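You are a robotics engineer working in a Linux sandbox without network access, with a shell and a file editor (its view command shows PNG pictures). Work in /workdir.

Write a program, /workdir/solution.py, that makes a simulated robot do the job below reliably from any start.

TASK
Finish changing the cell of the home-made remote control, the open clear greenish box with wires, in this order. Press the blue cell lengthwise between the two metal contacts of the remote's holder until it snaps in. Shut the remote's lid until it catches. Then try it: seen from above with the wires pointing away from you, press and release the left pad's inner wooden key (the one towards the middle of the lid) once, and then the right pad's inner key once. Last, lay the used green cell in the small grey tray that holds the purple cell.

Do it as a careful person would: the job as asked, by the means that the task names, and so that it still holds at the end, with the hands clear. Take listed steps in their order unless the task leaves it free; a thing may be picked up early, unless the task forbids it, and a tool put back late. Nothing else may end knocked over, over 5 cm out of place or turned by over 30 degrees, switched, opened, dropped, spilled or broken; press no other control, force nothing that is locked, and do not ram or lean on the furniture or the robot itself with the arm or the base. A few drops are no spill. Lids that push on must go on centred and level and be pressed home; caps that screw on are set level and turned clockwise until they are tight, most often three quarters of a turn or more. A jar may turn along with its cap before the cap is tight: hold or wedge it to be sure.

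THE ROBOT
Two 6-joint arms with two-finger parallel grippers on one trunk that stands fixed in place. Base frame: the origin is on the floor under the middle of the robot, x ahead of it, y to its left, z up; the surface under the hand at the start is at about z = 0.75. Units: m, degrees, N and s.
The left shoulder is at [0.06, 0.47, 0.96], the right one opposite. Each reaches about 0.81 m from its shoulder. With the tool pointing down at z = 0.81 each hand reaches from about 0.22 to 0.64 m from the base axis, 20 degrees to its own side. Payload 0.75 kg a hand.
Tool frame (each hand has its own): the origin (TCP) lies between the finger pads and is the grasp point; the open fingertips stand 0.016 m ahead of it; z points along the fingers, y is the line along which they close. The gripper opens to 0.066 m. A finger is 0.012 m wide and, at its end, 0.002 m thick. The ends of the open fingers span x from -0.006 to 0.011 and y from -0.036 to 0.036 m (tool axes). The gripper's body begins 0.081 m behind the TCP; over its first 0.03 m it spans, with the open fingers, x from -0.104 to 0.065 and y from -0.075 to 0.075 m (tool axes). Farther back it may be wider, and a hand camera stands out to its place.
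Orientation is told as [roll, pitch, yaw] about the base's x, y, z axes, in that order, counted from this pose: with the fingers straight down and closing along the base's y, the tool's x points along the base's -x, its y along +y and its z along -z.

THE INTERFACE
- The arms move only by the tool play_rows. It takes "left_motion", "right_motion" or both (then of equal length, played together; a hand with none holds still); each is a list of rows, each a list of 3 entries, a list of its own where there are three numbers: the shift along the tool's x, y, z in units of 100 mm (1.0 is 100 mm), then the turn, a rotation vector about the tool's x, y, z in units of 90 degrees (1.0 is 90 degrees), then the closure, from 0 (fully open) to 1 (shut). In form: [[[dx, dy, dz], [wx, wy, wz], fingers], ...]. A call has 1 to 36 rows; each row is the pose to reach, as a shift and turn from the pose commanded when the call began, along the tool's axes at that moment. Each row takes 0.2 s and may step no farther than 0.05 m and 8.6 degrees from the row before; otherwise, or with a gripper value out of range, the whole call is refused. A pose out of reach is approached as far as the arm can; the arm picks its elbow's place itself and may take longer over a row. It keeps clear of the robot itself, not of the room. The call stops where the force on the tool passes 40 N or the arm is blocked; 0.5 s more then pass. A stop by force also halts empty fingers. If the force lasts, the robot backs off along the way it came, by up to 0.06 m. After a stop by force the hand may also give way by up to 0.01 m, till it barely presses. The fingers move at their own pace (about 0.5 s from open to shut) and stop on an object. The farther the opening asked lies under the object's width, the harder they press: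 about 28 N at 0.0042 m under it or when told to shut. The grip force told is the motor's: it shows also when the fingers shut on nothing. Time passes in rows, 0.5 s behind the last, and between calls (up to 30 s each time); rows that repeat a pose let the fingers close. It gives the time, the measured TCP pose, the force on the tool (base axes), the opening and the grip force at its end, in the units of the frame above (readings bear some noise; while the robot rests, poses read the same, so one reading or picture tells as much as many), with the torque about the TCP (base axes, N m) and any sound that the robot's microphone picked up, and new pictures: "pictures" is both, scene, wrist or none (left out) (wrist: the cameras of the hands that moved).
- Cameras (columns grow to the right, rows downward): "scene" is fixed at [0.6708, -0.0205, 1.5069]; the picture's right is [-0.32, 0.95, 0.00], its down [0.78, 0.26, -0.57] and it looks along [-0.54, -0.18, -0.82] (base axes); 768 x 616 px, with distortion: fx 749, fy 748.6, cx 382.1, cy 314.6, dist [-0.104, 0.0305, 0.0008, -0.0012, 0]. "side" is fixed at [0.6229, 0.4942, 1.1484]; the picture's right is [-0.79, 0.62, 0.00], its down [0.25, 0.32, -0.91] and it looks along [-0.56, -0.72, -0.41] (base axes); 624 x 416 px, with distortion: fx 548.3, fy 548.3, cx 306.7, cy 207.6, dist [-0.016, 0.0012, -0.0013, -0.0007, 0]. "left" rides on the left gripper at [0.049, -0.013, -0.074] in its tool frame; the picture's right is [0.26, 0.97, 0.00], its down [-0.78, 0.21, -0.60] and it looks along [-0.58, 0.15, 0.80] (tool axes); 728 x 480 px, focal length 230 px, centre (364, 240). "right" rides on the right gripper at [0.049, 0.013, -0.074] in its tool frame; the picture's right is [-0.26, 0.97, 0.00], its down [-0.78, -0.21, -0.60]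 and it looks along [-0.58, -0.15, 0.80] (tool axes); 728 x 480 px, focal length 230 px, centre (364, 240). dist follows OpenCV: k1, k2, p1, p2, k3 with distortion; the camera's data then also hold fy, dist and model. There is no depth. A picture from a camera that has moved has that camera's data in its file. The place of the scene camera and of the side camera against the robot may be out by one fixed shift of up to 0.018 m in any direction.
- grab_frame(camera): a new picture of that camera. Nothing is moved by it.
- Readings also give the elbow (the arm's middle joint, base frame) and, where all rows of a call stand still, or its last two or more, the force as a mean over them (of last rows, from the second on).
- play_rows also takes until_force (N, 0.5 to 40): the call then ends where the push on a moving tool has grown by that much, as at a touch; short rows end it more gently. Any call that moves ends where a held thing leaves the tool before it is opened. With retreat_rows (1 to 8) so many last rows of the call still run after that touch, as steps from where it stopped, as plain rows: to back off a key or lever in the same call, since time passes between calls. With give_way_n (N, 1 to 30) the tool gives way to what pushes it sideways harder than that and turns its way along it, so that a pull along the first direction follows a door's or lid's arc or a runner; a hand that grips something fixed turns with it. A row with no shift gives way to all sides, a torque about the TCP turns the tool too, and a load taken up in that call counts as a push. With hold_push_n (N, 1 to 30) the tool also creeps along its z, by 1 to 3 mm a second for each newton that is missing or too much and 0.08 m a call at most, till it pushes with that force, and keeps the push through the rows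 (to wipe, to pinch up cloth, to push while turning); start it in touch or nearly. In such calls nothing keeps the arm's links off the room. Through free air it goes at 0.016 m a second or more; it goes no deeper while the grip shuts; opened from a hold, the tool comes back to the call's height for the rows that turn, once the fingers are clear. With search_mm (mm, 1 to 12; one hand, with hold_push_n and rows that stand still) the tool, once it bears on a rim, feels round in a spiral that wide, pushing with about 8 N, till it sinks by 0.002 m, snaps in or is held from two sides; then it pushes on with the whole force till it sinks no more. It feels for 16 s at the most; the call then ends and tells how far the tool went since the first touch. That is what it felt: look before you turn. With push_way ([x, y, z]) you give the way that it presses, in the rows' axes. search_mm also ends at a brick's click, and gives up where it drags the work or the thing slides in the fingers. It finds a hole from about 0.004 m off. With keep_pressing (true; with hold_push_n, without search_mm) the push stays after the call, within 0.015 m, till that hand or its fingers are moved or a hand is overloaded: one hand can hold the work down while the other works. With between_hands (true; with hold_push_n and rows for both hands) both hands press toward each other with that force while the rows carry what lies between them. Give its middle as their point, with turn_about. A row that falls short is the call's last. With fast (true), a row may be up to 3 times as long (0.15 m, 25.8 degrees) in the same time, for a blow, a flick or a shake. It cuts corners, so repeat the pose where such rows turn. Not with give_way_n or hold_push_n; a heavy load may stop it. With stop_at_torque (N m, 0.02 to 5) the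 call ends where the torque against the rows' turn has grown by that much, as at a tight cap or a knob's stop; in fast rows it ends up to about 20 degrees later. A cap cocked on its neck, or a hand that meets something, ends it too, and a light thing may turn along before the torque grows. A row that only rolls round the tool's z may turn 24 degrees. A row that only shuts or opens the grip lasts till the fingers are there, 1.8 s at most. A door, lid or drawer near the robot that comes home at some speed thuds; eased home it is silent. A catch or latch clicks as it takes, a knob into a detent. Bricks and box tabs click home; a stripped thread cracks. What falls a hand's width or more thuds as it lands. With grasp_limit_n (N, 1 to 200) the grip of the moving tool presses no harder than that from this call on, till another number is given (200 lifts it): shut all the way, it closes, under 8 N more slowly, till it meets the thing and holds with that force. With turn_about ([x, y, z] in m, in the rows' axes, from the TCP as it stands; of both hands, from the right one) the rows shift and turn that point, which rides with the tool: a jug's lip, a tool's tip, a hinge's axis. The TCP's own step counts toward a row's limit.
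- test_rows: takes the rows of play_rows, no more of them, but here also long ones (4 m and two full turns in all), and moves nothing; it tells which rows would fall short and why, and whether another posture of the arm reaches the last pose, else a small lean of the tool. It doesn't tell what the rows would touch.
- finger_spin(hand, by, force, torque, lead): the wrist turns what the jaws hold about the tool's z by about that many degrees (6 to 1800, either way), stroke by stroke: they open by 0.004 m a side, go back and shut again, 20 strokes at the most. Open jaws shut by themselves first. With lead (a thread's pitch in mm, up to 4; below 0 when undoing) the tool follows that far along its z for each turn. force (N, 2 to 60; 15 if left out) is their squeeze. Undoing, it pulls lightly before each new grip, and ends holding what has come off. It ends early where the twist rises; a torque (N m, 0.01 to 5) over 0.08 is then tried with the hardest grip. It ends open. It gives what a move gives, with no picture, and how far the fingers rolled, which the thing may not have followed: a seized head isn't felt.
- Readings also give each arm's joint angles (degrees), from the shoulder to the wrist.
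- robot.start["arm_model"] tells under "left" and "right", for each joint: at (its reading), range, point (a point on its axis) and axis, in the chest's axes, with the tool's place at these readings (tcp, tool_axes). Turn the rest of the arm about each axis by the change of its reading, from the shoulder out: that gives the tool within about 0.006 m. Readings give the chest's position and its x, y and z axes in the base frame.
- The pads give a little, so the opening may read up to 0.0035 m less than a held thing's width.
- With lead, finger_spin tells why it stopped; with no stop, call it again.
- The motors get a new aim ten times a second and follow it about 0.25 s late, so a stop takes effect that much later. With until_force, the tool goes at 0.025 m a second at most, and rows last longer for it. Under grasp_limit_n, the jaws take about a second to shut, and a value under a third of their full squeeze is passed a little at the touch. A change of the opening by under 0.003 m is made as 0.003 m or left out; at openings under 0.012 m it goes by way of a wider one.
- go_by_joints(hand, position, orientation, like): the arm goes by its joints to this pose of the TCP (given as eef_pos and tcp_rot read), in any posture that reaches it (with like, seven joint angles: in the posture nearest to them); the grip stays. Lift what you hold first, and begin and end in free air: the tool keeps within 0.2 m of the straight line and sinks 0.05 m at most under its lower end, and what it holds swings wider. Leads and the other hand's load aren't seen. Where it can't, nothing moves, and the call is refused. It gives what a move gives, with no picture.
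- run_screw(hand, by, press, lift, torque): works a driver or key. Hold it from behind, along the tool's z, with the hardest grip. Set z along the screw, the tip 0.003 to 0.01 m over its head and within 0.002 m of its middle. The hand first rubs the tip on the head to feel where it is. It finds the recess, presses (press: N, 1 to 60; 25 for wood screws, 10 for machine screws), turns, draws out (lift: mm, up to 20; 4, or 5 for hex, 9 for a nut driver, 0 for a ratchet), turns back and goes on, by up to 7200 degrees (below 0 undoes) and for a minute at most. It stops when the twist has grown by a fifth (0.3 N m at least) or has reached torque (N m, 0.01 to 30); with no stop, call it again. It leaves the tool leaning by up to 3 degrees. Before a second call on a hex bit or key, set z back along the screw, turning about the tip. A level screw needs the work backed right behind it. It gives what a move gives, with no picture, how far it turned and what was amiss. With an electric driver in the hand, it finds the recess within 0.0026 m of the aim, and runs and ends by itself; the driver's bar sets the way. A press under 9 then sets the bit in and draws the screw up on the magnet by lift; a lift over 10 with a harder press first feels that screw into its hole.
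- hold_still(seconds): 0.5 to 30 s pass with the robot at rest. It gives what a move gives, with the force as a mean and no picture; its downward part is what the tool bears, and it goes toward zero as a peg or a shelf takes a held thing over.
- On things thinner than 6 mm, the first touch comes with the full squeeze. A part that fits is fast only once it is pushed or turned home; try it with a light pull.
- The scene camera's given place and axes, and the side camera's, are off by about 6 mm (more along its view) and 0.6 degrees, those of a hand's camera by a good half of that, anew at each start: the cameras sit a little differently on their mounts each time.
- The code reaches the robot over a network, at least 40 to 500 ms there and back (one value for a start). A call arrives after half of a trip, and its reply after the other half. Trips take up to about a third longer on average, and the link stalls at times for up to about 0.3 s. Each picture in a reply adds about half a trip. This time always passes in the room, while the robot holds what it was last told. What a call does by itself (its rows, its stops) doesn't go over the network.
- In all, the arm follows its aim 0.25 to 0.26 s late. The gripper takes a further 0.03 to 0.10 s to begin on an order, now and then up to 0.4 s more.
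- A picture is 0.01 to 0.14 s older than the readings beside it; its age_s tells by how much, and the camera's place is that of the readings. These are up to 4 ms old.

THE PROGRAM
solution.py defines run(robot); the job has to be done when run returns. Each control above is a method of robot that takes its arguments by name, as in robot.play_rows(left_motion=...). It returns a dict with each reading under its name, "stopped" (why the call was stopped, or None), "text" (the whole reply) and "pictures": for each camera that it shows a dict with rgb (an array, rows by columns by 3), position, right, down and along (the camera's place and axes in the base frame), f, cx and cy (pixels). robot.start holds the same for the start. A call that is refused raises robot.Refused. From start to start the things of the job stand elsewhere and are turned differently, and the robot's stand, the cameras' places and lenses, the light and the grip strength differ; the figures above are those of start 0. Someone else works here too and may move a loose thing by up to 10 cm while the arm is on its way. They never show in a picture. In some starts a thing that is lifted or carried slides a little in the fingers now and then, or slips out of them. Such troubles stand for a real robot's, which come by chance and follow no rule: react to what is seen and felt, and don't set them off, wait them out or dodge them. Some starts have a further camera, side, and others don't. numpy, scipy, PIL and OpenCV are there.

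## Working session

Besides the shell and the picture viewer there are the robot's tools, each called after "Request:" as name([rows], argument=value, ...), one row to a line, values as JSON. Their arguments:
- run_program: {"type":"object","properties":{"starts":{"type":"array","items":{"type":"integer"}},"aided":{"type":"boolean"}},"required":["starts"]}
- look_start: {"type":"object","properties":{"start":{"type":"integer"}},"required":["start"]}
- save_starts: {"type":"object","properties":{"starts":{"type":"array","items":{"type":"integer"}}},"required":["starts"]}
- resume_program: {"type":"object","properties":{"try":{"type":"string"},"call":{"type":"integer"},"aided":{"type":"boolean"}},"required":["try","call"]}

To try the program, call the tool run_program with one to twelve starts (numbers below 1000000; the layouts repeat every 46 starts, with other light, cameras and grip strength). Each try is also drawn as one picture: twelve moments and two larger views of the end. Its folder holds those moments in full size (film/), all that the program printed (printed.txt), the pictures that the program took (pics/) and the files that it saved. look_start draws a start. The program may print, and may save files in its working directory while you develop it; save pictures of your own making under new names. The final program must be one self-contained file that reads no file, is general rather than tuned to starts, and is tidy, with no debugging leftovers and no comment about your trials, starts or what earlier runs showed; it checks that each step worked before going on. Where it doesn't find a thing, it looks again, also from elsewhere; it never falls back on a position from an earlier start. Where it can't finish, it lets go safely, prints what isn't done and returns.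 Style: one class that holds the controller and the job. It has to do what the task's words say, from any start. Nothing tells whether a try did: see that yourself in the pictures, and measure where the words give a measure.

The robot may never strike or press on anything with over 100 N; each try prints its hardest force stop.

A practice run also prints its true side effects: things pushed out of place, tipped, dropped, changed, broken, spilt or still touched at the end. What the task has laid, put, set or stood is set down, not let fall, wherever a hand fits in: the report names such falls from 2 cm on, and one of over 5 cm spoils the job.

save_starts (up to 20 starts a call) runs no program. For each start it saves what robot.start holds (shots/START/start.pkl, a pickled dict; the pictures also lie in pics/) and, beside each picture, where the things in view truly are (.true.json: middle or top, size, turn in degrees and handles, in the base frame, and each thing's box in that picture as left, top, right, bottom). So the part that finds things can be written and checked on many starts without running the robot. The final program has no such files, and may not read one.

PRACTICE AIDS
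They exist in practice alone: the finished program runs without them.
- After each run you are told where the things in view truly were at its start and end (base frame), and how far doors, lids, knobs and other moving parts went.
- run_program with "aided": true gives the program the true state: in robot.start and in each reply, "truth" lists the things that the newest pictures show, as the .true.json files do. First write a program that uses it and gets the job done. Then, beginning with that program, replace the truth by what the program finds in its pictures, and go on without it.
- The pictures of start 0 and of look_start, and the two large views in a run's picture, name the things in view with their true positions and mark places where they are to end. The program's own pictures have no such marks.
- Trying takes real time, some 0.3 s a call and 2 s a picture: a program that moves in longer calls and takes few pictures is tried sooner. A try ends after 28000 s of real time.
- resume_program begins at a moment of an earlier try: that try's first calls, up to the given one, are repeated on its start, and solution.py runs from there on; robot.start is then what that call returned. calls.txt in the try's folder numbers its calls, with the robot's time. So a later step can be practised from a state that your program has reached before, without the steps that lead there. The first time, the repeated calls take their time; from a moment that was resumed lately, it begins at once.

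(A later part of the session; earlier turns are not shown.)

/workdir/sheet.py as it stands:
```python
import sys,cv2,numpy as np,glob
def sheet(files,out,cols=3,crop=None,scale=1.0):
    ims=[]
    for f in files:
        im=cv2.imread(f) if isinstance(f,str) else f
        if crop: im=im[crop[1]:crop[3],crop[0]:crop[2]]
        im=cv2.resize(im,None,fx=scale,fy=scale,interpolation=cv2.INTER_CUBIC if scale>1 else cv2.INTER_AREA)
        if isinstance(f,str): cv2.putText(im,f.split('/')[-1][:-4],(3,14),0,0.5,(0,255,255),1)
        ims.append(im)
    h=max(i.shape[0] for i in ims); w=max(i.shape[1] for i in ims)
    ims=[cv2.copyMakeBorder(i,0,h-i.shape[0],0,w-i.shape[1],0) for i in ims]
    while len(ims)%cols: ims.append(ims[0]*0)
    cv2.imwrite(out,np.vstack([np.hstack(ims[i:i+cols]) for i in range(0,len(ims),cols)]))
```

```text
truly, at the end (base frame, m): remote control middle [0.405, -0.057, 0.76], turned -137.0 degrees; remote control lid middle [0.405, -0.055, 0.77], turned to -0.0 degrees (shut 0.0, open 125.0); left pad inner key middle [0.423, -0.048, 0.775], slid to -0.0 (shut 0.0, open 0.002); right pad inner key middle [0.394, -0.077, 0.775], slid to -0.0 (shut 0.0, open 0.002); lithium cell middle [0.389, 0.102, 0.761], turned 90.0 degrees; cell tray top [0.386, 0.1, 0.753], turned -90.0 degrees; spare motor middle [0.435, -0.41, 0.758], turned -30.0 degrees; craft stick offcut middle [0.425, 0.5, 0.751], turned -18.0 degrees; spare motor middle [0.44, -0.51, 0.758], turned -110.0 degrees; craft stick offcut middle [0.425, 0.302, 0.751], turned 10.0 degrees; solder coil middle [0.49, -0.44, 0.754], turned -90.0 degrees; cardboard plate middle [0.5, 0.39, 0.751], turned -86.0 degrees; craft stick middle [0.49, 0.266, 0.751], turned -82.0 degrees; cardboard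 plate middle [0.5, 0.57, 0.751], turned -97.0 degrees; brass tip cleaner middle [0.575, -0.415, 0.761], turned -90.0 degrees; craft stick middle [0.504, 0.239, 0.751], turned -87.0 degrees
truly, parts that move: remote control lid turns from 0 (shut) to 125 (open) degrees: 120.2 at the start, -0 to 122.3 on the way, -0 at the end; left pad inner key slides from 0 (shut) to 2 (open) mm: -0 at the start, -0 to 1.5 on the way, -0 at the end; right pad inner key slides from 0 (shut) to 2 (open) mm: -0 at the start, -0 to 1.5 on the way, -0 at the end; left pad forward key slides from 0 (shut) to 2 (open) mm: -0 at the start, -0 to -0 on the way, -0 at the end; left pad outer key slides from 0 (shut) to 2 (open) mm: -0 at the start, -0 to -0 on the way, -0 at the end; right pad forward key slides from 0 (shut) to 2 (open) mm: -0 at the start, -0 to -0 on the way, -0 at the end; far gear motor flag turns from 0 (shut) to 360 (open) degrees: -0 at the start, -0 to -0 on the way, -0 at the end; far small motor flag turns from 0 (shut) to 360 (open) degrees: -0 at the start, -0 to -0 on the way, 0 at the end
The job is done.

start 696: the program ran to its end; ended at 412 s after 239 calls; force stops 0; side effects: none; picture: runs/092_start696/film.png
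truly, at the start (base frame, m): remote control middle [0.567, 0.044, 0.76], turned -4.0 degrees; remote control lid middle [0.562, -0.017, 0.792], turned to 120.2 degrees (shut 0.0, open 125.0); left pad inner key middle [0.544, -0.023, 0.795], slid to -0.0 (shut 0.0, open 0.002); right pad inner key middle [0.584, -0.027, 0.797], slid to -0.0 (shut 0.0, open 0.002); lithium cell middle [0.299, 0.008, 0.757], turned -2.0 degrees; cell tray top [0.39, 0.1, 0.753], turned -90.0 degrees; lithium cell middle [0.35, -0.17, 0.757], turned -90.0 degrees; left pad forward key middle [0.53, -0.03, 0.808], slid to -0.0 (shut 0.0, open 0.002); left pad outer key middle [0.516, -0.022, 0.797], slid to -0.0 (shut 0.0, open 0.002); left pad reverse key middle [0.53, -0.016, 0.785], slid to -0.0 (shut 0.0, open 0.002); right pad forward key middle [0.596, -0.035, 0.809], slid to -0.0 (shut 0.0, open 0.002); right pad outer key middle [0.609, -0.029, 0.796], slid to -0.0 (shut 0.0, open 0.002); right pad reverse key middle [0.596, -0.021, 0.785], slid to -0.0 (shut 0.0, open 0.002); lithium cell middle [0.414, 0.1, 0.761], turned -89.0 degrees; cell tray middle [0.39, 0.1, 0.757], turned -90.0 degrees; spare motor middle [0.435, -0.41, 0.758], turned -30.0 degrees
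truly, at the end (base frame, m): remote control middle [0.532, 0.064, 0.76], turned -15.0 degrees; remote control lid middle [0.531, 0.063, 0.77], turned to -0.0 degrees (shut 0.0, open 125.0); left pad inner key middle [0.515, 0.074, 0.775], slid to -0.0 (shut 0.0, open 0.002); right pad inner key middle [0.555, 0.065, 0.775], slid to -0.0 (shut 0.0, open 0.002); lithium cell middle [0.389, 0.097, 0.761], turned -90.0 degrees; cell tray top [0.39, 0.1, 0.753], turned -90.0 degrees; spare motor middle [0.435, -0.41, 0.758], turned -30.0 degrees; craft stick offcut middle [0.425, 0.5, 0.751], turned -18.0 degrees; spare motor middle [0.44, -0.51, 0.758], turned -110.0 degrees; craft stick offcut middle [0.425, 0.302, 0.751], turned 10.0 degrees; solder coil middle [0.49, -0.44, 0.754], turned -90.0 degrees; cardboard plate middle [0.5, 0.39, 0.751], turned -86.0 degrees; craft stick middle [0.49, 0.266, 0.751], turned -82.0 degrees; cardboard plate middle [0.5, 0.57, 0.751], turned -97.0 degrees; brass tip cleaner middle [0.575, -0.415, 0.761], turned -90.0 degrees; craft stick middle [0.504, 0.239, 0.751], turned -87.0 degrees
truly, parts that move: remote control lid turns from 0 (shut) to 125 (open) degrees: 120.2 at the start, -0 to 123.3 on the way, -0 at the end; left pad inner key slides from 0 (shut) to 2 (open) mm: -0 at the start, -0 to 1.5 on the way, -0 at the end; right pad inner key slides from 0 (shut) to 2 (open) mm: -0 at the start, -0 to 1.5 on the way, -0 at the end; left pad forward key slides from 0 (shut) to 2 (open) mm: -0 at the start, -0 to -0 on the way, -0 at the end; left pad outer key slides from 0 (shut) to 2 (open) mm: -0 at the start, -0 to -0 on the way, -0 at the end; left pad reverse key slides from 0 (shut) to 2 (open) mm: -0 at the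 start, -0 to -0 on the way, -0 at the end; right pad forward key slides from 0 (shut) to 2 (open) mm: -0 at the start, -0 to -0 on the way, -0 at the end; right pad outer key slides from 0 (shut) to 2 (open) mm: -0 at the start, -0 to -0 on the way, -0 at the end
The job is done.

start 697: the program ran to its end; ended at 473 s after 230 calls; force stops 0; side effects: none; picture: runs/092_start697/film.png
truly, at the start (base frame, m): remote control middle [0.512, 0.024, 0.76], turned 102.0 degrees; remote control lid middle [0.572, 0.037, 0.792], turned to 120.2 degrees (shut 0.0, open 125.0); left pad inner key middle [0.583, 0.021, 0.795], slid to -0.0 (shut 0.0, open 0.002); right pad inner key middle [0.575, 0.061, 0.797], slid to -0.0 (shut 0.0, open 0.002); lithium cell middle [0.324, 0.022, 0.757], turned 74.0 degrees; cell tray top [0.39, 0.05, 0.753], turned -90.0 degrees; craft stick offcut middle [0.425, 0.252, 0.751], turned 10.0 degrees; blue and red wire middle [0.399, 0.057, 0.768]; green and black wire middle [0.401, 0.057, 0.769]; near gear motor middle [0.447, 0.103, 0.755], turned -57.0 degrees; near gear motor flag middle [0.466, 0.115, 0.755], turned to 0.0 degrees (shut 0.0, open 360.0); craft stick middle [0.49, 0.216, 0.751], turned -82.0 degrees; near small motor middle [0.455, 0.084, 0.758], turned -76.0 degrees; near small motor flag middle [0.46, 0.085, 0.758], turned to -0.0 degrees (shut 0.0, open 360.0); craft stick middle [0.497, 0.162, 0.751], turned -80.0 degrees; craft stick middle [0.504, 0.189, 0.751], turned -87.0 degrees
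truly, at the end (base frame, m): remote control middle [0.479, 0.021, 0.76], turned 112.0 degrees; remote control lid middle [0.481, 0.021, 0.77], turned to -0.0 degrees (shut 0.0, open 125.0); left pad inner key middle [0.481, 0.002, 0.775], slid to -0.0 (shut 0.0, open 0.002); right pad inner key middle [0.464, 0.039, 0.775], slid to -0.0 (shut 0.0, open 0.002); lithium cell middle [0.384, 0.05, 0.761], turned 92.0 degrees; cell tray top [0.386, 0.049, 0.753], turned -89.0 degrees; craft stick offcut middle [0.425, 0.45, 0.751], turned -18.0 degrees; spare motor middle [0.435, -0.46, 0.758], turned -30.0 degrees; spare motor middle [0.44, -0.56, 0.758], turned -110.0 degrees; solder coil middle [0.49, -0.49, 0.754], turned -90.0 degrees; craft stick offcut middle [0.425, 0.252, 0.751], turned 10.0 degrees; cardboard plate middle [0.5, 0.34, 0.751], turned -86.0 degrees; cardboard plate middle [0.5, 0.52, 0.751], turned -97.0 degrees; brass tip cleaner middle [0.575, -0.465, 0.761], turned -90.0 degrees; craft stick offcut middle [0.575, 0.435, 0.751], turned -75.0 degrees; craft stick middle [0.49, 0.216, 0.751], turned -82.0 degrees
truly, parts that move: remote control lid turns from 0 (shut) to 125 (open) degrees: 120.2 at the start, -0 to 122.8 on the way, -0 at the end; left pad inner key slides from 0 (shut) to 2 (open) mm: -0 at the start, -0 to 1.5 on the way, -0 at the end; right pad inner key slides from 0 (shut) to 2 (open) mm: -0 at the start, -0 to 1.5 on the way, -0 at the end; near gear motor flag turns from 0 (shut) to 360 (open) degrees: 0 at the start, 0 to 0 on the way, 0 at the end; near small motor flag turns from 0 (shut) to 360 (open) degrees: -0 at the start, -0 to 55665.3 on the way, 55657.8 at the end; far gear motor flag turns from 0 (shut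) to 360 (open) degrees: -0 at the start, -0 to -0 on the way, -0 at the end; right pad forward key slides from 0 (shut) to 2 (open) mm: -0 at the start, -0 to -0 on the way, -0 at the end; right pad outer key slides from 0 (shut) to 2 (open) mm: -0 at the start, -0 to -0 on the way, -0 at the end
The job is done.

start 698: the program ran to its end; ended at 1161 s after 490 calls; force stops 0; side effects: cell green is still touched; picture: runs/092_start698/film.png
truly, at the start (base frame, m): remote control middle [0.373, -0.103, 0.76], turned -18.0 degrees; remote control lid middle [0.354, -0.161, 0.792], turned to 120.2 degrees (shut 0.0, open 125.0); left pad inner key middle [0.334, -0.163, 0.795], slid to -0.0 (shut 0.0, open 0.002); right pad inner key middle [0.373, -0.177, 0.797], slid to -0.0 (shut 0.0, open 0.002); lithium cell middle [0.28, -0.049, 0.757], turned -52.0 degrees; cell tray top [0.34, 0.05, 0.753], turned -90.0 degrees; right pad forward key middle [0.383, -0.187, 0.809], slid to -0.0 (shut 0.0, open 0.002); right pad outer key middle [0.396, -0.184, 0.796], slid to -0.0 (shut 0.0, open 0.002); left pad forward key middle [0.319, -0.166, 0.808], slid to -0.0 (shut 0.0, open 0.002); right pad reverse key middle [0.386, -0.174, 0.785], slid to -0.0 (shut 0.0, open 0.002); left pad outer key middle [0.308, -0.155, 0.797], slid to -0.0 (shut 0.0, open 0.002); lithium cell middle [0.3, -0.22, 0.757], turned -90.0 degrees; left pad reverse key middle [0.323, -0.153, 0.785], slid to -0.0 (shut 0.0, open 0.002); spare motor middle [0.385, -0.46, 0.758], turned -30.0 degrees; lithium cell middle [0.364, 0.05, 0.761], turned -89.0 degrees; cell tray middle [0.34, 0.05, 0.757], turned -90.0 degrees
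truly, at the end (base frame, m): remote control middle [0.371, -0.092, 0.76], turned -19.0 degrees; remote control lid middle [0.369, -0.093, 0.77], turned to -0.0 degrees (shut 0.0, open 125.0); left pad inner key middle [0.355, -0.081, 0.775], slid to -0.0 (shut 0.0, open 0.002); right pad inner key middle [0.394, -0.092, 0.775], slid to -0.0 (shut 0.0, open 0.002); cell tray top [0.34, 0.05, 0.753], turned -90.0 degrees; spare motor middle [0.385, -0.46, 0.758], turned -30.0 degrees; craft stick offcut middle [0.375, 0.45, 0.751], turned -18.0 degrees; solder coil middle [0.44, -0.49, 0.754], turned -90.0 degrees; spare motor middle [0.39, -0.56, 0.758], turned -110.0 degrees; cardboard plate middle [0.45, 0.34, 0.751], turned -86.0 degrees; cardboard plate middle [0.45, 0.52, 0.751], turned -97.0 degrees; craft stick offcut middle [0.375, 0.252, 0.751], turned 10.0 degrees; brass tip cleaner middle [0.525, -0.465, 0.761], turned -90.0 degrees; craft stick offcut middle [0.525, 0.435, 0.751], turned -75.0 degrees; craft stick middle [0.44, 0.216, 0.751], turned -82.0 degrees; test button middle [0.581, -0.392, 0.765], slid to -0.0 (shut 0.0, open 0.002)
truly, parts that move: remote control lid turns from 0 (shut) to 125 (open) degrees: 120.2 at the start, -0 to 121.6 on the way, -0 at the end; left pad inner key slides from 0 (shut) to 2 (open) mm: -0 at the start, -0 to 1.5 on the way, -0 at the end; right pad inner key slides from 0 (shut) to 2 (open) mm: -0 at the start, -0 to 1.5 on the way, -0 at the end; right pad forward key slides from 0 (shut) to 2 (open) mm: -0 at the start, -0 to -0 on the way, -0 at the end; right pad outer key slides from 0 (shut) to 2 (open) mm: -0 at the start, -0 to -0 on the way, -0 at the end; left pad forward key slides from 0 (shut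) to 2 (open) mm: -0 at the start, -0 to -0 on the way, -0 at the end; right pad reverse key slides from 0 (shut) to 2 (open) mm: -0 at the start, -0 to -0 on the way, -0 at the end; left pad outer key slides from 0 (shut) to 2 (open) mm: -0 at the start, -0 to -0 on the way, -0 at the end
Setback: the right arm was stopped (stopped in row 8 (right hand): the held thing left the tool; the commanded pose is now the measured one).
Setback: the blue cell is not where it was.
Setback: the left arm was stopped (stopped in row 7 (left hand): the held thing left the tool; the commanded pose is now the measured one).
Setback: the green cell is not where it was.
Setback: the green cell was not found.
Setback: the green cell was not found.
Setback: the green cell was not found.
Setback: the green cell was not found.
Setback: the green cell was not found.
Setback: the green cell was not found.
Setback: the green cell was not found.
Setback: the green cell was not found.
Setback: the green cell was not found.
Setback: the green cell was not found.
Not done: lay the green cell in the tray.

start 699: the program ran to its end; ended at 392 s after 247 calls; force stops 0; side effects: none; picture: runs/092_start699/film.png
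truly, at the start (base frame, m): remote control middle [0.496, 0.001, 0.76], turned 97.0 degrees; remote control lid middle [0.557, 0.007, 0.792], turned to 120.3 degrees (shut 0.0, open 125.0); left pad inner key middle [0.567, -0.01, 0.795], slid to -0.0 (shut 0.0, open 0.002); right pad inner key middle [0.562, 0.031, 0.797], slid to -0.0 (shut 0.0, open 0.002); lithium cell middle [0.27, -0.059, 0.757], turned 41.0 degrees; cell tray top [0.34, 0.05, 0.753], turned -90.0 degrees; craft stick middle [0.447, 0.162, 0.751], turned -80.0 degrees; craft stick middle [0.44, 0.135, 0.751], turned -87.0 degrees; craft stick middle [0.454, 0.189, 0.751], turned -87.0 degrees; craft stick middle [0.44, 0.216, 0.751], turned -82.0 degrees; blue and red wire middle [0.388, 0.054, 0.762]; near gear motor middle [0.439, 0.085, 0.755], turned -62.0 degrees; green and black wire middle [0.39, 0.054, 0.761]; craft stick offcut middle [0.375, 0.252, 0.751], turned 10.0 degrees; near gear motor flag middle [0.459, 0.095, 0.755], turned to 0.0 degrees (shut 0.0, open 360.0); lithium cell middle [0.364, 0.05, 0.761], turned -89.0 degrees
truly, at the end (base frame, m): remote control middle [0.465, 0.02, 0.76], turned 73.0 degrees; remote control lid middle [0.467, 0.019, 0.77], turned to -0.0 degrees (shut 0.0, open 125.0); left pad inner key middle [0.455, 0.004, 0.775], slid to -0.0 (shut 0.0, open 0.002); right pad inner key middle [0.465, 0.044, 0.775], slid to -0.0 (shut 0.0, open 0.002); lithium cell middle [0.347, 0.044, 0.761], turned 87.0 degrees; cell tray top [0.347, 0.045, 0.753], turned -92.0 degrees; spare motor middle [0.385, -0.46, 0.758], turned -30.0 degrees; craft stick offcut middle [0.375, 0.45, 0.751], turned -18.0 degrees; solder coil middle [0.44, -0.49, 0.754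], turned -90.0 degrees; spare motor middle [0.39, -0.56, 0.758], turned -110.0 degrees; cardboard plate middle [0.45, 0.34, 0.751], turned -86.0 degrees; cardboard plate middle [0.45, 0.52, 0.751], turned -97.0 degrees; craft stick offcut middle [0.375, 0.252, 0.751], turned 10.0 degrees; brass tip cleaner middle [0.525, -0.465, 0.761], turned -90.0 degrees; craft stick offcut middle [0.525, 0.435, 0.751], turned -75.0 degrees; craft stick middle [0.44, 0.216, 0.751], turned -82.0 degrees
truly, parts that move: remote control lid turns from 0 (shut) to 125 (open) degrees: 120.3 at the start, -0 to 125 on the way, -0 at the end; left pad inner key slides from 0 (shut) to 2 (open) mm: -0 at the start, -0 to 1.5 on the way, -0 at the end; right pad inner key slides from 0 (shut) to 2 (open) mm: -0 at the start, -0 to 1.5 on the way, -0 at the end; near gear motor flag turns from 0 (shut) to 360 (open) degrees: 0 at the start, 0 to 0 on the way, 0 at the end; test button slides from 0 (shut) to 2 (open) mm: -0 at the start, -0 to -0 on the way, -0 at the end; far gear motor flag turns from 0 (shut) to 360 (open) degrees: -0 at the start, -0 to -0 on the way, -0 at the end; left pad forward key slides from 0 (shut) to 2 (open) mm: -0 at the start, -0 to -0 on the way, -0 at the end; left pad outer key slides from 0 (shut) to 2 (open) mm: -0 at the start, -0 to -0 on the way, -0 at the end
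The job is done.

start 700: the program ran to its end; ended at 272 s after 176 calls; force stops 0; side effects: none; picture: runs/092_start700/film.png
truly, at the start (base frame, m): remote control middle [0.385, -0.117, 0.76], turned -177.0 degrees; remote control lid middle [0.383, -0.056, 0.792], turned to 120.2 degrees (shut 0.0, open 125.0); left pad inner key middle [0.4, -0.047, 0.795], slid to -0.0 (shut 0.0, open 0.002); right pad inner key middle [0.36, -0.049, 0.797], slid to -0.0 (shut 0.0, open 0.002); lithium cell middle [0.244, 0.044, 0.757], turned -24.0 degrees; cell tray top [0.34, 0.1, 0.753], turned -90.0 degrees; far gear motor middle [0.358, -0.22, 0.755], turned -7.0 degrees; far small motor middle [0.378, -0.21, 0.758], turned 1.0 degrees; far small motor flag middle [0.377, -0.205, 0.758], turned to -0.0 degrees (shut 0.0, open 360.0); blue and red wire middle [0.341, -0.262, 0.753]; far gear motor flag middle [0.361, -0.197, 0.755], turned to -0.0 degrees (shut 0.0, open 360.0); green and black wire middle [0.342, -0.263, 0.753]; right pad forward key middle [0.347, -0.042, 0.809], slid to -0.0 (shut 0.0, open 0.002); lithium cell middle [0.3, -0.17, 0.757], turned -90.0 degrees; left pad forward key middle [0.413, -0.04, 0.808], slid to -0.0 (shut 0.0, open 0.002); right pad outer key middle [0.335, -0.05, 0.796], slid to -0.0 (shut 0.0, open 0.002)
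truly, at the end (base frame, m): remote control middle [0.38, -0.127, 0.76], turned -174.0 degrees; remote control lid middle [0.381, -0.125, 0.77], turned to -0.0 degrees (shut 0.0, open 125.0); left pad inner key middle [0.399, -0.13, 0.775], slid to -0.0 (shut 0.0, open 0.002); right pad inner key middle [0.359, -0.136, 0.775], slid to -0.0 (shut 0.0, open 0.002); lithium cell middle [0.342, 0.101, 0.761], turned 90.0 degrees; cell tray top [0.34, 0.1, 0.753], turned -90.0 degrees; spare motor middle [0.385, -0.41, 0.758], turned -30.0 degrees; craft stick offcut middle [0.375, 0.5, 0.751], turned -18.0 degrees; spare motor middle [0.39, -0.51, 0.758], turned -110.0 degrees; craft stick offcut middle [0.375, 0.302, 0.751], turned 10.0 degrees; solder coil middle [0.44, -0.44, 0.754], turned -90.0 degrees; cardboard plate middle [0.45, 0.39, 0.751], turned -86.0 degrees; green and black wire middle [0.34, -0.269, 0.753]; blue and red wire middle [0.339, -0.268, 0.753]; craft stick middle [0.44, 0.266, 0.751], turned -82.0 degrees; far gear motor middle [0.358, -0.22, 0.755], turned -7.0 degrees
truly, parts that move: remote control lid turns from 0 (shut) to 125 (open) degrees: 120.2 at the start, -0 to 122.3 on the way, -0 at the end; left pad inner key slides from 0 (shut) to 2 (open) mm: -0 at the start, -0 to 1.5 on the way, -0 at the end; right pad inner key slides from 0 (shut) to 2 (open) mm: -0 at the start, -0 to 1.5 on the way, -0 at the end; far small motor flag turns from 0 (shut) to 360 (open) degrees: -0 at the start, -0 to 48714.1 on the way, 48714.1 at the end; far gear motor flag turns from 0 (shut) to 360 (open) degrees: -0 at the start, -0 to -0 on the way, -0 at the end; right pad forward key slides from 0 (shut) to 2 (open) mm: -0 at the start,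 -0 to -0 on the way, -0 at the end; left pad forward key slides from 0 (shut) to 2 (open) mm: -0 at the start, -0 to -0 on the way, -0 at the end; right pad outer key slides from 0 (shut) to 2 (open) mm: -0 at the start, -0 to -0 on the way, -0 at the end
The job is done.

start 701: the program ran to its end; ended at 307 s after 174 calls; force stops 0; side effects: none; picture: runs/092_start701/film.png
truly, at the start (base frame, m): remote control middle [0.398, 0.001, 0.76], turned -163.0 degrees; remote control lid middle [0.38, 0.06, 0.792], turned to 120.2 degrees (shut 0.0, open 125.0); left pad inner key middle [0.395, 0.072, 0.795], slid to -0.0 (shut 0.0, open 0.002); right pad inner key middle [0.356, 0.061, 0.797], slid to -0.0 (shut 0.0, open 0.002); lithium cell middle [0.305, 0.048, 0.757], turned 98.0 degrees; cell tray top [0.39, 0.15, 0.753], turned -90.0 degrees; lithium cell middle [0.338, -0.12, 0.757], turned -90.0 degrees; near small motor middle [0.343, -0.06, 0.758], turned 20.0 degrees; near small motor flag middle [0.341, -0.055, 0.758], turned to -0.0 degrees (shut 0.0, open 360.0); near gear motor middle [0.325, -0.071, 0.755], turned 37.0 degrees; near gear motor flag middle [0.312, -0.053, 0.755], turned to 0.0 degrees (shut 0.0, open 360.0); right pad forward key middle [0.342, 0.064, 0.809], slid to -0.0 (shut 0.0, open 0.002); far gear motor flag middle [0.394, -0.083, 0.755], turned to -0.0 degrees (shut 0.0, open 360.0); far gear motor middle [0.397, -0.105, 0.755], turned 8.0 degrees; far small motor middle [0.413, -0.091, 0.758], turned 16.0 degrees; far small motor flag middle [0.412, -0.086, 0.758], turned to -0.0 degrees (shut 0.0, open 360.0)
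truly, at the end (base frame, m): remote control middle [0.395, -0.015, 0.76], turned -161.0 degrees; remote control lid middle [0.395, -0.013, 0.77], turned to -0.0 degrees (shut 0.0, open 125.0); left pad inner key middle [0.414, -0.013, 0.775], slid to -0.0 (shut 0.0, open 0.002); right pad inner key middle [0.376, -0.028, 0.775], slid to -0.0 (shut 0.0, open 0.002); lithium cell middle [0.39, 0.148, 0.761], turned -91.0 degrees; cell tray top [0.39, 0.15, 0.753], turned -90.0 degrees; spare motor middle [0.44, -0.46, 0.758], turned -110.0 degrees; spare motor middle [0.435, -0.36, 0.758], turned -30.0 degrees; craft stick offcut middle [0.425, 0.352, 0.751], turned 10.0 degrees; craft stick offcut middle [0.425, 0.55, 0.751], turned -18.0 degrees; solder coil middle [0.49, -0.39, 0.754], turned -90.0 degrees; cardboard plate middle [0.5, 0.44, 0.751], turned -86.0 degrees; craft stick middle [0.49, 0.316, 0.751], turned -82.0 degrees; craft stick middle [0.504, 0.289, 0.751], turned -87.0 degrees; pliers middle [0.455, -0.632, 0.756], turned -78.0 degrees; craft stick middle [0.497, 0.262, 0.751], turned -80.0 degrees
truly, parts that move: remote control lid turns from 0 (shut) to 125 (open) degrees: 120.2 at the start, -0 to 122.3 on the way, -0 at the end; left pad inner key slides from 0 (shut) to 2 (open) mm: -0 at the start, -0 to 1.5 on the way, -0 at the end; right pad inner key slides from 0 (shut) to 2 (open) mm: -0 at the start, -0 to 1.5 on the way, -0 at the end; near small motor flag turns from 0 (shut) to 360 (open) degrees: -0 at the start, -0 to 53456.6 on the way, 53456.6 at the end; near gear motor flag turns from 0 (shut) to 360 (open) degrees: 0 at the start, 0 to 0 on the way, 0 at the end; right pad forward key slides from 0 (shut) to 2 (open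) mm: -0 at the start, -0 to -0 on the way, -0 at the end; far gear motor flag turns from 0 (shut) to 360 (open) degrees: -0 at the start, -0 to -0 on the way, -0 at the end; far small motor flag turns from 0 (shut) to 360 (open) degrees: -0 at the start, -0 to 55729.6 on the way, 55729.6 at the end
The job is done.

start 702: the program ran to its end; ended at 265 s after 189 calls; force stops 0; side effects: none; picture: runs/092_start702/film.png
truly, at the start (base frame, m): remote control middle [0.391, -0.203, 0.76], turned -87.0 degrees; remote control lid middle [0.33, -0.205, 0.792], turned to 120.2 degrees (shut 0.0, open 125.0); left pad inner key middle [0.321, -0.188, 0.795], slid to -0.0 (shut 0.0, open 0.002); right pad inner key middle [0.322, -0.228, 0.797], slid to -0.0 (shut 0.0, open 0.002); lithium cell middle [0.273, -0.023, 0.757], turned 107.0 degrees; cell tray top [0.34, 0.05, 0.753], turned -90.0 degrees; left pad outer key middle [0.319, -0.16, 0.797], slid to -0.0 (shut 0.0, open 0.002); left pad forward key middle [0.314, -0.175, 0.808], slid to -0.0 (shut 0.0, open 0.002); cell tray middle [0.34, 0.05, 0.757], turned -90.0 degrees; left pad reverse key middle [0.327, -0.173, 0.785], slid to -0.0 (shut 0.0, open 0.002); lithium cell middle [0.364, 0.05, 0.761], turned -89.0 degrees; right pad forward key middle [0.316, -0.241, 0.809], slid to -0.0 (shut 0.0, open 0.002); spare motor middle [0.385, -0.46, 0.758], turned -30.0 degrees; lithium cell middle [0.3, -0.22, 0.757], turned -90.0 degrees; right pad reverse key middle [0.33, -0.24, 0.785], slid to -0.0 (shut 0.0, open 0.002); right pad outer key middle [0.324, -0.253, 0.796], slid to -0.0 (shut 0.0, open 0.002)
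truly, at the end (base frame, m): remote control middle [0.428, -0.203, 0.76], turned -88.0 degrees; remote control lid middle [0.426, -0.202, 0.77], turned to -0.0 degrees (shut 0.0, open 125.0); left pad inner key middle [0.432, -0.184, 0.775], slid to -0.0 (shut 0.0, open 0.002); right pad inner key middle [0.435, -0.225, 0.775], slid to -0.0 (shut 0.0, open 0.002); lithium cell middle [0.337, 0.054, 0.761], turned 90.0 degrees; cell tray top [0.34, 0.05, 0.753], turned -90.0 degrees; spare motor middle [0.385, -0.46, 0.758], turned -30.0 degrees; craft stick offcut middle [0.375, 0.45, 0.751], turned -18.0 degrees; solder coil middle [0.44, -0.49, 0.754], turned -90.0 degrees; spare motor middle [0.39, -0.56, 0.758], turned -110.0 degrees; cardboard plate middle [0.45, 0.34, 0.751], turned -86.0 degrees; cardboard plate middle [0.45, 0.52, 0.751], turned -97.0 degrees; near gear motor middle [0.441, -0.293, 0.755], turned 104.0 degrees; craft stick offcut middle [0.375, 0.252, 0.751], turned 10.0 degrees; right pad outer key middle [0.436, -0.25, 0.775], slid to -0.0 (shut 0.0, open 0.002); near small motor flag middle [0.435, -0.273, 0.758], turned to 48065.0 degrees (shut 0.0, open 360.0)
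truly, parts that move: remote control lid turns from 0 (shut) to 125 (open) degrees: 120.2 at the start, -0 to 121.7 on the way, -0 at the end; left pad inner key slides from 0 (shut) to 2 (open) mm: -0 at the start, -0 to 1.5 on the way, -0 at the end; right pad inner key slides from 0 (shut) to 2 (open) mm: -0 at the start, -0 to 1.5 on the way, -0 at the end; left pad outer key slides from 0 (shut) to 2 (open) mm: -0 at the start, -0 to -0 on the way, -0 at the end; left pad forward key slides from 0 (shut) to 2 (open) mm: -0 at the start, -0 to -0 on the way, -0 at the end; left pad reverse key slides from 0 (shut) to 2 (open) mm: -0 at the start, -0 to -0 on the way, -0 at the end; right pad forward key slides from 0 (shut) to 2 (open) mm: -0 at the start, -0 to -0 on the way, -0 at the end; right pad reverse key slides from 0 (shut) to 2 (open) mm: -0 at the start, -0 to -0 on the way, -0 at the end
Setback: the blue cell is not where it was.
The job is done.

start 703: the program ran to its end; ended at 288 s after 164 calls; force stops 0; side effects: none; picture: runs/092_start703/film.png
truly, at the start (base frame, m): remote control middle [0.389, -0.119, 0.76], turned -3.0 degrees; remote control lid middle [0.385, -0.18, 0.792], turned to 120.2 degrees (shut 0.0, open 125.0); left pad inner key middle [0.367, -0.187, 0.795], slid to -0.0 (shut 0.0, open 0.002); right pad inner key middle [0.407, -0.19, 0.797], slid to -0.0 (shut 0.0, open 0.002); lithium cell middle [0.248, 0.044, 0.757], turned 22.0 degrees; cell tray top [0.34, 0.1, 0.753], turned -90.0 degrees; right pad forward key middle [0.42, -0.197, 0.809], slid to -0.0 (shut 0.0, open 0.002); right pad outer key middle [0.432, -0.191, 0.796], slid to -0.0 (shut 0.0, open 0.002); left pad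 forward key middle [0.353, -0.193, 0.808], slid to -0.0 (shut 0.0, open 0.002); right pad reverse key middle [0.42, -0.183, 0.785], slid to -0.0 (shut 0.0, open 0.002); left pad outer key middle [0.339, -0.186, 0.797], slid to -0.0 (shut 0.0, open 0.002); left pad reverse key middle [0.353, -0.18, 0.785], slid to -0.0 (shut 0.0, open 0.002); spare motor middle [0.385, -0.41, 0.758], turned -30.0 degrees; brass tip cleaner middle [0.525, -0.415, 0.761], turned -90.0 degrees; test button middle [0.581, -0.342, 0.765], slid to -0.0 (shut 0.0, open 0.002); solder coil middle [0.44, -0.44, 0.754], turned -90.0 degrees
truly, at the end (base frame, m): remote control middle [0.387, -0.108, 0.76], turned -2.0 degrees; remote control lid middle [0.386, -0.11, 0.77], turned to -0.0 degrees (shut 0.0, open 125.0); left pad inner key middle [0.368, -0.103, 0.775], slid to -0.0 (shut 0.0, open 0.002); right pad inner key middle [0.409, -0.103, 0.775], slid to -0.0 (shut 0.0, open 0.002); lithium cell middle [0.338, 0.1, 0.761], turned 90.0 degrees; cell tray top [0.34, 0.1, 0.753], turned -90.0 degrees; spare motor middle [0.385, -0.41, 0.758], turned -30.0 degrees; craft stick offcut middle [0.375, 0.5, 0.751], turned -18.0 degrees; spare motor middle [0.39, -0.51, 0.758], turned -110.0 degrees; solder coil middle [0.44, -0.44, 0.754], turned -90.0 degrees; craft stick offcut middle [0.375, 0.302, 0.751], turned 10.0 degrees; cardboard plate middle [0.45, 0.39, 0.751], turned -86.0 degrees; craft stick middle [0.44, 0.266, 0.751], turned -82.0 degrees; cardboard plate middle [0.45, 0.57, 0.751], turned -97.0 degrees; brass tip cleaner middle [0.525, -0.415, 0.761], turned -90.0 degrees; craft stick offcut middle [0.525, 0.485, 0.751], turned -75.0 degrees
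truly, parts that move: remote control lid turns from 0 (shut) to 125 (open) degrees: 120.2 at the start, -0 to 121.9 on the way, -0 at the end; left pad inner key slides from 0 (shut) to 2 (open) mm: -0 at the start, -0 to 1.5 on the way, -0 at the end; right pad inner key slides from 0 (shut) to 2 (open) mm: -0 at the start, -0 to 1.5 on the way, -0 at the end; right pad forward key slides from 0 (shut) to 2 (open) mm: -0 at the start, -0 to -0 on the way, -0 at the end; right pad outer key slides from 0 (shut) to 2 (open) mm: -0 at the start, -0 to -0 on the way, -0 at the end; left pad forward key slides from 0 (shut) to 2 (open) mm: -0 at the start, -0 to -0 on the way, -0 at the end; right pad reverse key slides from 0 (shut) to 2 (open) mm: -0 at the start, -0 to -0 on the way, -0 at the end; left pad outer key slides from 0 (shut) to 2 (open) mm: -0 at the start, -0 to -0 on the way, -0 at the end
The job is done.
```

```bash
cd /workdir; ls runs/092_start698/pics | grep png | tr '\n' ' ' | cut -c1-2600; echo; sed -n 170,215p runs/092_start698/calls.txt | tr '\n' ';'
```

```text
000_left.png 000_right.png 000_scene.png 000_side.png 005_left.png 007_left.png 014_right.png 016_right.png 019_scene.png 021_right.png 024_scene.png 026_right.png 029_right.png 031_right.png 034_right.png 036_right.png 038_right.png 042_right.png 044_right.png 047_right.png 050_right.png 052_right.png 061_right.png 063_right.png 066_right.png 069_scene.png 071_right.png 074_right.png 076_right.png 079_right.png 081_right.png 084_right.png 086_right.png 088_right.png 092_right.png 094_right.png 097_right.png 099_right.png 101_right.png 103_right.png 106_right.png 108_right.png 110_right.png 112_right.png 115_right.png 117_right.png 120_right.png 124_right.png 126_right.png 128_right.png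 131_right.png 133_right.png 138_right.png 140_right.png 142_right.png 145_right.png 155_right.png 160_right.png 162_right.png 164_right.png 168_right.png 170_right.png 172_right.png 177_right.png 179_right.png 181_right.png 184_right.png 187_right.png 189_right.png 193_right.png 195_right.png 201_scene.png 203_left.png 205_scene.png 207_right.png 209_right.png 213_left.png 215_left.png 217_left.png 219_left.png 222_left.png 229_left.png 233_right.png 236_left.png 238_scene.png 239_side.png 241_left.png 244_right.png 247_left.png 251_right.png 254_left.png 258_right.png 261_left.png 265_right.png 268_left.png 270_scene.png 271_side.png 273_left.png 276_right.png 279_left.png 283_right.png 286_left.png 289_right.png 293_left.png 296_right.png 299_left.png 302_scene.png 303_side.png 305_left.png 308_right.png 311_left.png 314_right.png 318_left.png 321_right.png 325_left.png 328_right.png 331_left.png 333_scene.png 334_side.png 336_left.png 339_right.png 342_left.png 345_right.png 349_left.png 352_right.png 355_left.png 359_right.png 362_left.png 364_scene.png 365_side.png 367_left.png 370_right.png 373_left.png 376_right.png 379_left.png 383_right.png 386_left.png 389_right.png 392_left.png 395_scene.png 396_side.png 398_left.png 401_right.png 404_left.png 407_right.png 410_left.png 414_right.png 417_left.png 420_right.png 423_left.png 425_scene.png 426_side.png 428_left.png 431_right.png 434_left.png 437_right.png 440_left.png 444_right.png 447_left.png 450_right.png 453_left.png 455_scene.png 456_side.png 458_left.png 461_right.png 464_left.png 467_right.png 470_left.png 473_right.png 477_left.png 480_right.png 483_left.png 485_scene.png 486_side.png 488_left.png 491_right.png 494_left.png 497_right.png 500_left.png 503_right.png 507_left.png 510_right.png 513_left.png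 515_scene.png 516_side.png 518_left.png 521_right.png 524_left.png 527_right.png 530_left.png 533_right.

170 259.7 s grab_frame;171 266.4 s play_rows;172 266.8 s grab_frame;173 272.7 s play_rows;174 273.0 s grab_frame;175 278.7 s play_rows;176 279.0 s grab_frame;177 280.6 s play_rows;178 280.9 s grab_frame;179 286.8 s play_rows;180 291.4 s play_rows;181 291.6 s grab_frame;182 294.2 s play_rows;183 294.5 s grab_frame;184 296.5 s play_rows;185 296.8 s grab_frame;186 298.6 s play_rows;187 298.9 s grab_frame;188 300.6 s play_rows;189 302.4 s play_rows;190 302.7 s grab_frame;191 304.4 s play_rows;192 307.0 s play_rows;193 308.0 s go_by_joints;194 310.6 s play_rows;195 312.3 s play_rows;196 312.6 s grab_frame;197 318.4 s play_rows;198 323.7 s play_rows;199 323.9 s grab_frame;200 329.4 s play_rows;201 333.9 s play_rows;202 334.2 s grab_frame;203 340.4 s play_rows;204 340.7 s grab_frame;205 341.1 s grab_frame;206 344.6 s play_rows;207 344.9 s grab_frame;208 347.9 s play_rows;209 351.1 s play_rows;210 351.4 s grab_frame;211 354.4 s play_rows;212 357.9 s play_rows;213 358.1 s grab_frame;214 361.4 s play_rows;215 365.1 s play_rows;
```

View /workdir/runs/092_start698/film.png

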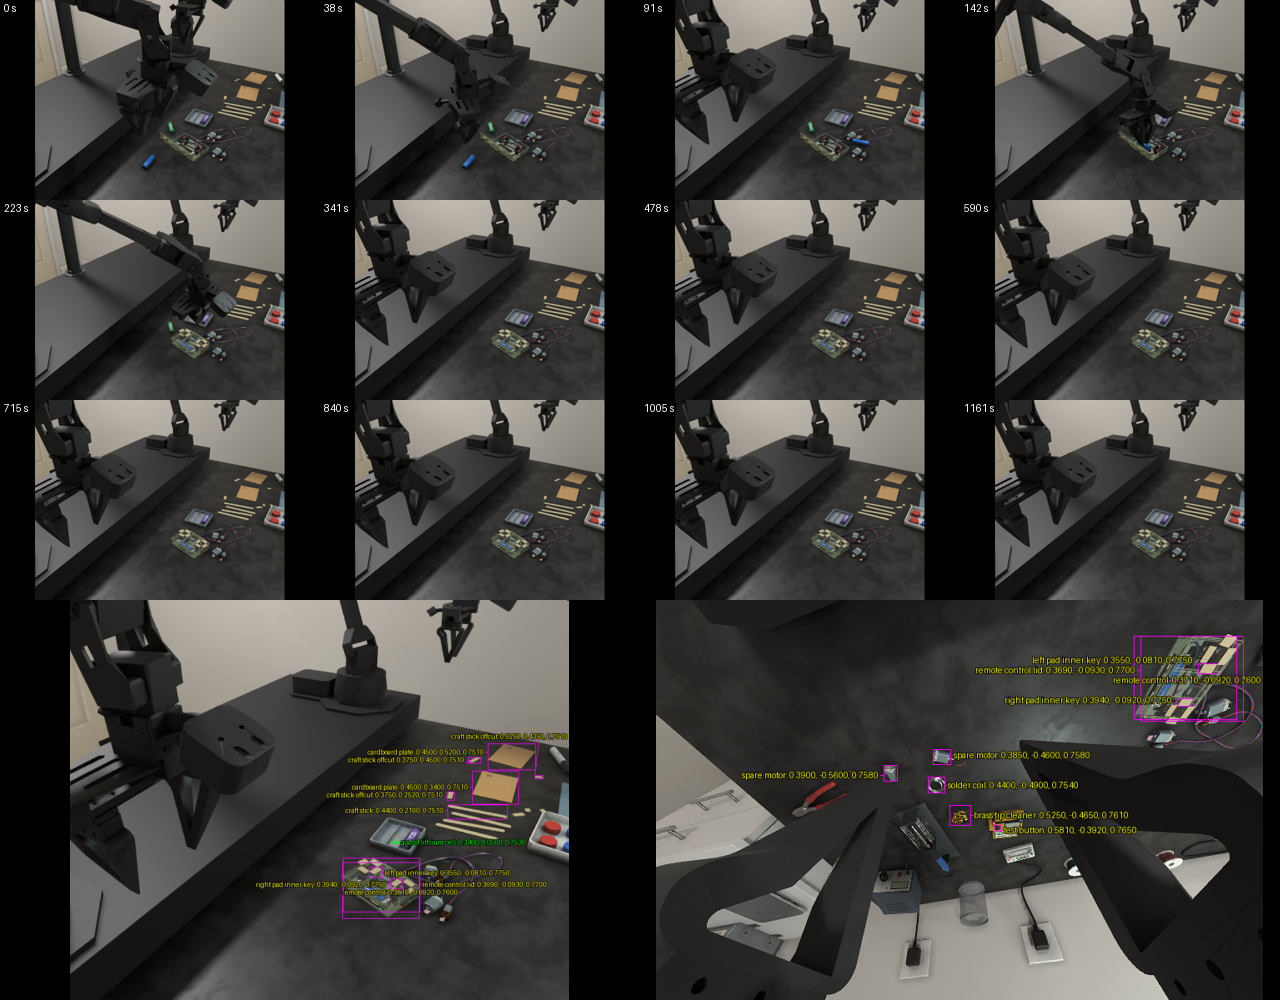

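```bash
cd /workdir; python - <<'E'
import cv2,numpy as np
from sheet import sheet
T=[]
for n in ('219_left','222_left','229_left','233_right','236_left','238_scene'):
    im=cv2.imread(f'runs/092_start698/pics/{n}.png'); im=cv2.resize(np.clip((im/255.)**0.7*255,0,255).astype(np.uint8),(560,370),interpolation=cv2.INTER_AREA)
    cv2.putText(im,n,(3,14),0,.5,(0,255,255),1); T.append(im)
sheet(T,'v/a.png',3)
E
```

```text
(no output)
```

View /workdir/v/a.png

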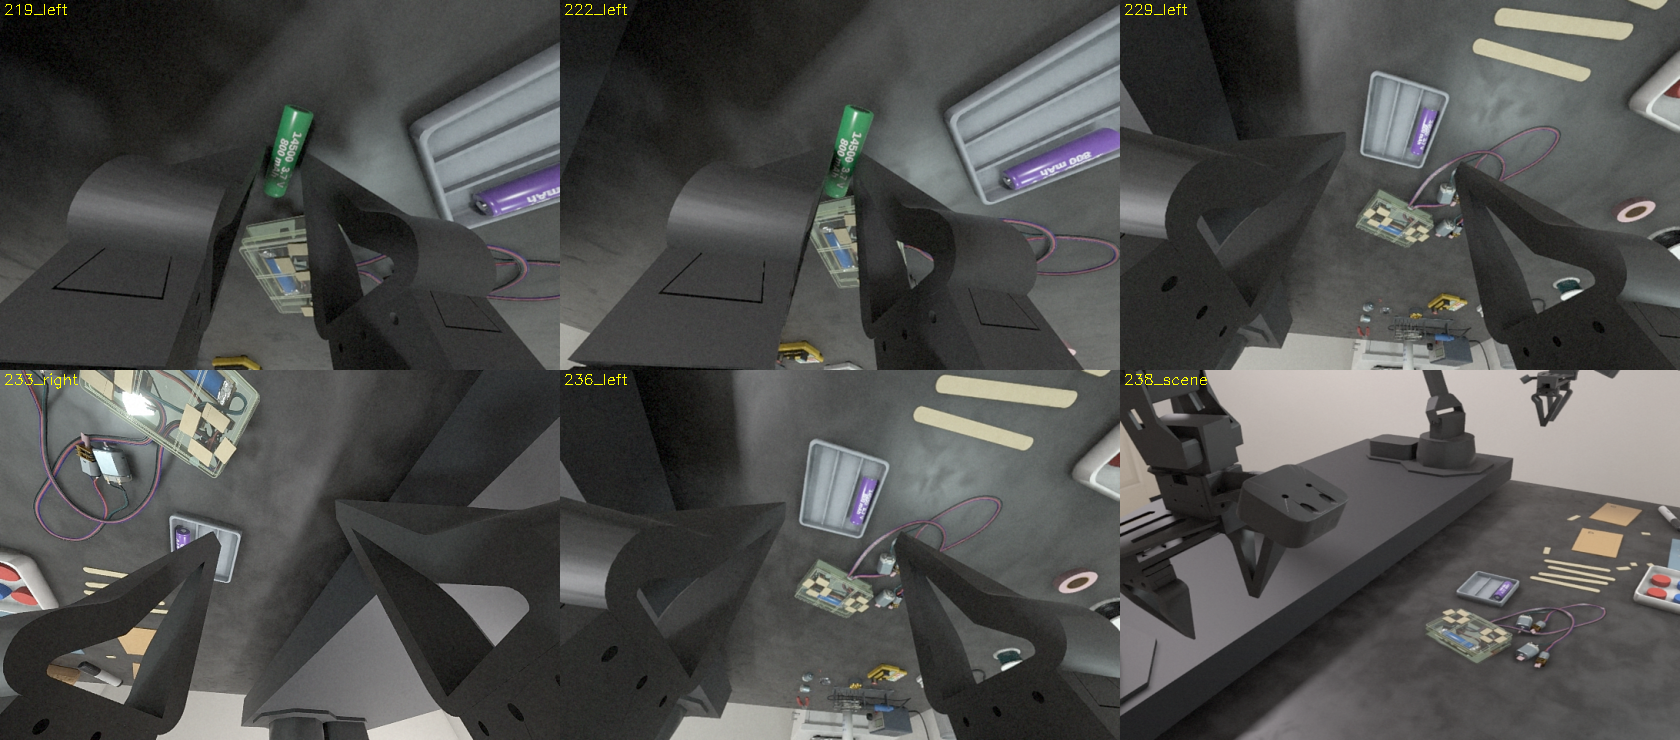

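```bash
cd /workdir; python - <<'E'
import cv2,numpy as np,glob
from sheet import sheet
for f in sorted(glob.glob('runs/092_start698/pics/*.png')):
    n=int(f.split('/')[-1][:3])
    if not 229<=n<=275: continue
    im=cv2.GaussianBlur(cv2.imread(f).astype(np.float32),(0,0),1.2)
    t=(im[...,1]-(im[...,0]+im[...,2])/2)/(im.sum(2)+40)
    y,x=np.unravel_index(t.argmax(),t.shape); print(f[-13:],round(float(t.max()),3),x,y,im[y,x].round(),end=' | ')
T=[]
for n in ('239_side','229_left','244_right','261_left'):
    im=cv2.imread(f'runs/092_start698/pics/{n}.png'); im=cv2.resize(np.clip((im/255.)**0.4*255,0,255).astype(np.uint8),(700,460),interpolation=cv2.INTER_AREA)
    cv2.putText(im,n,(3,14),0,.5,(0,255,255),1); T.append(im)
sheet(T,'v/a.png',2)
E
```

```text
(no output)
```

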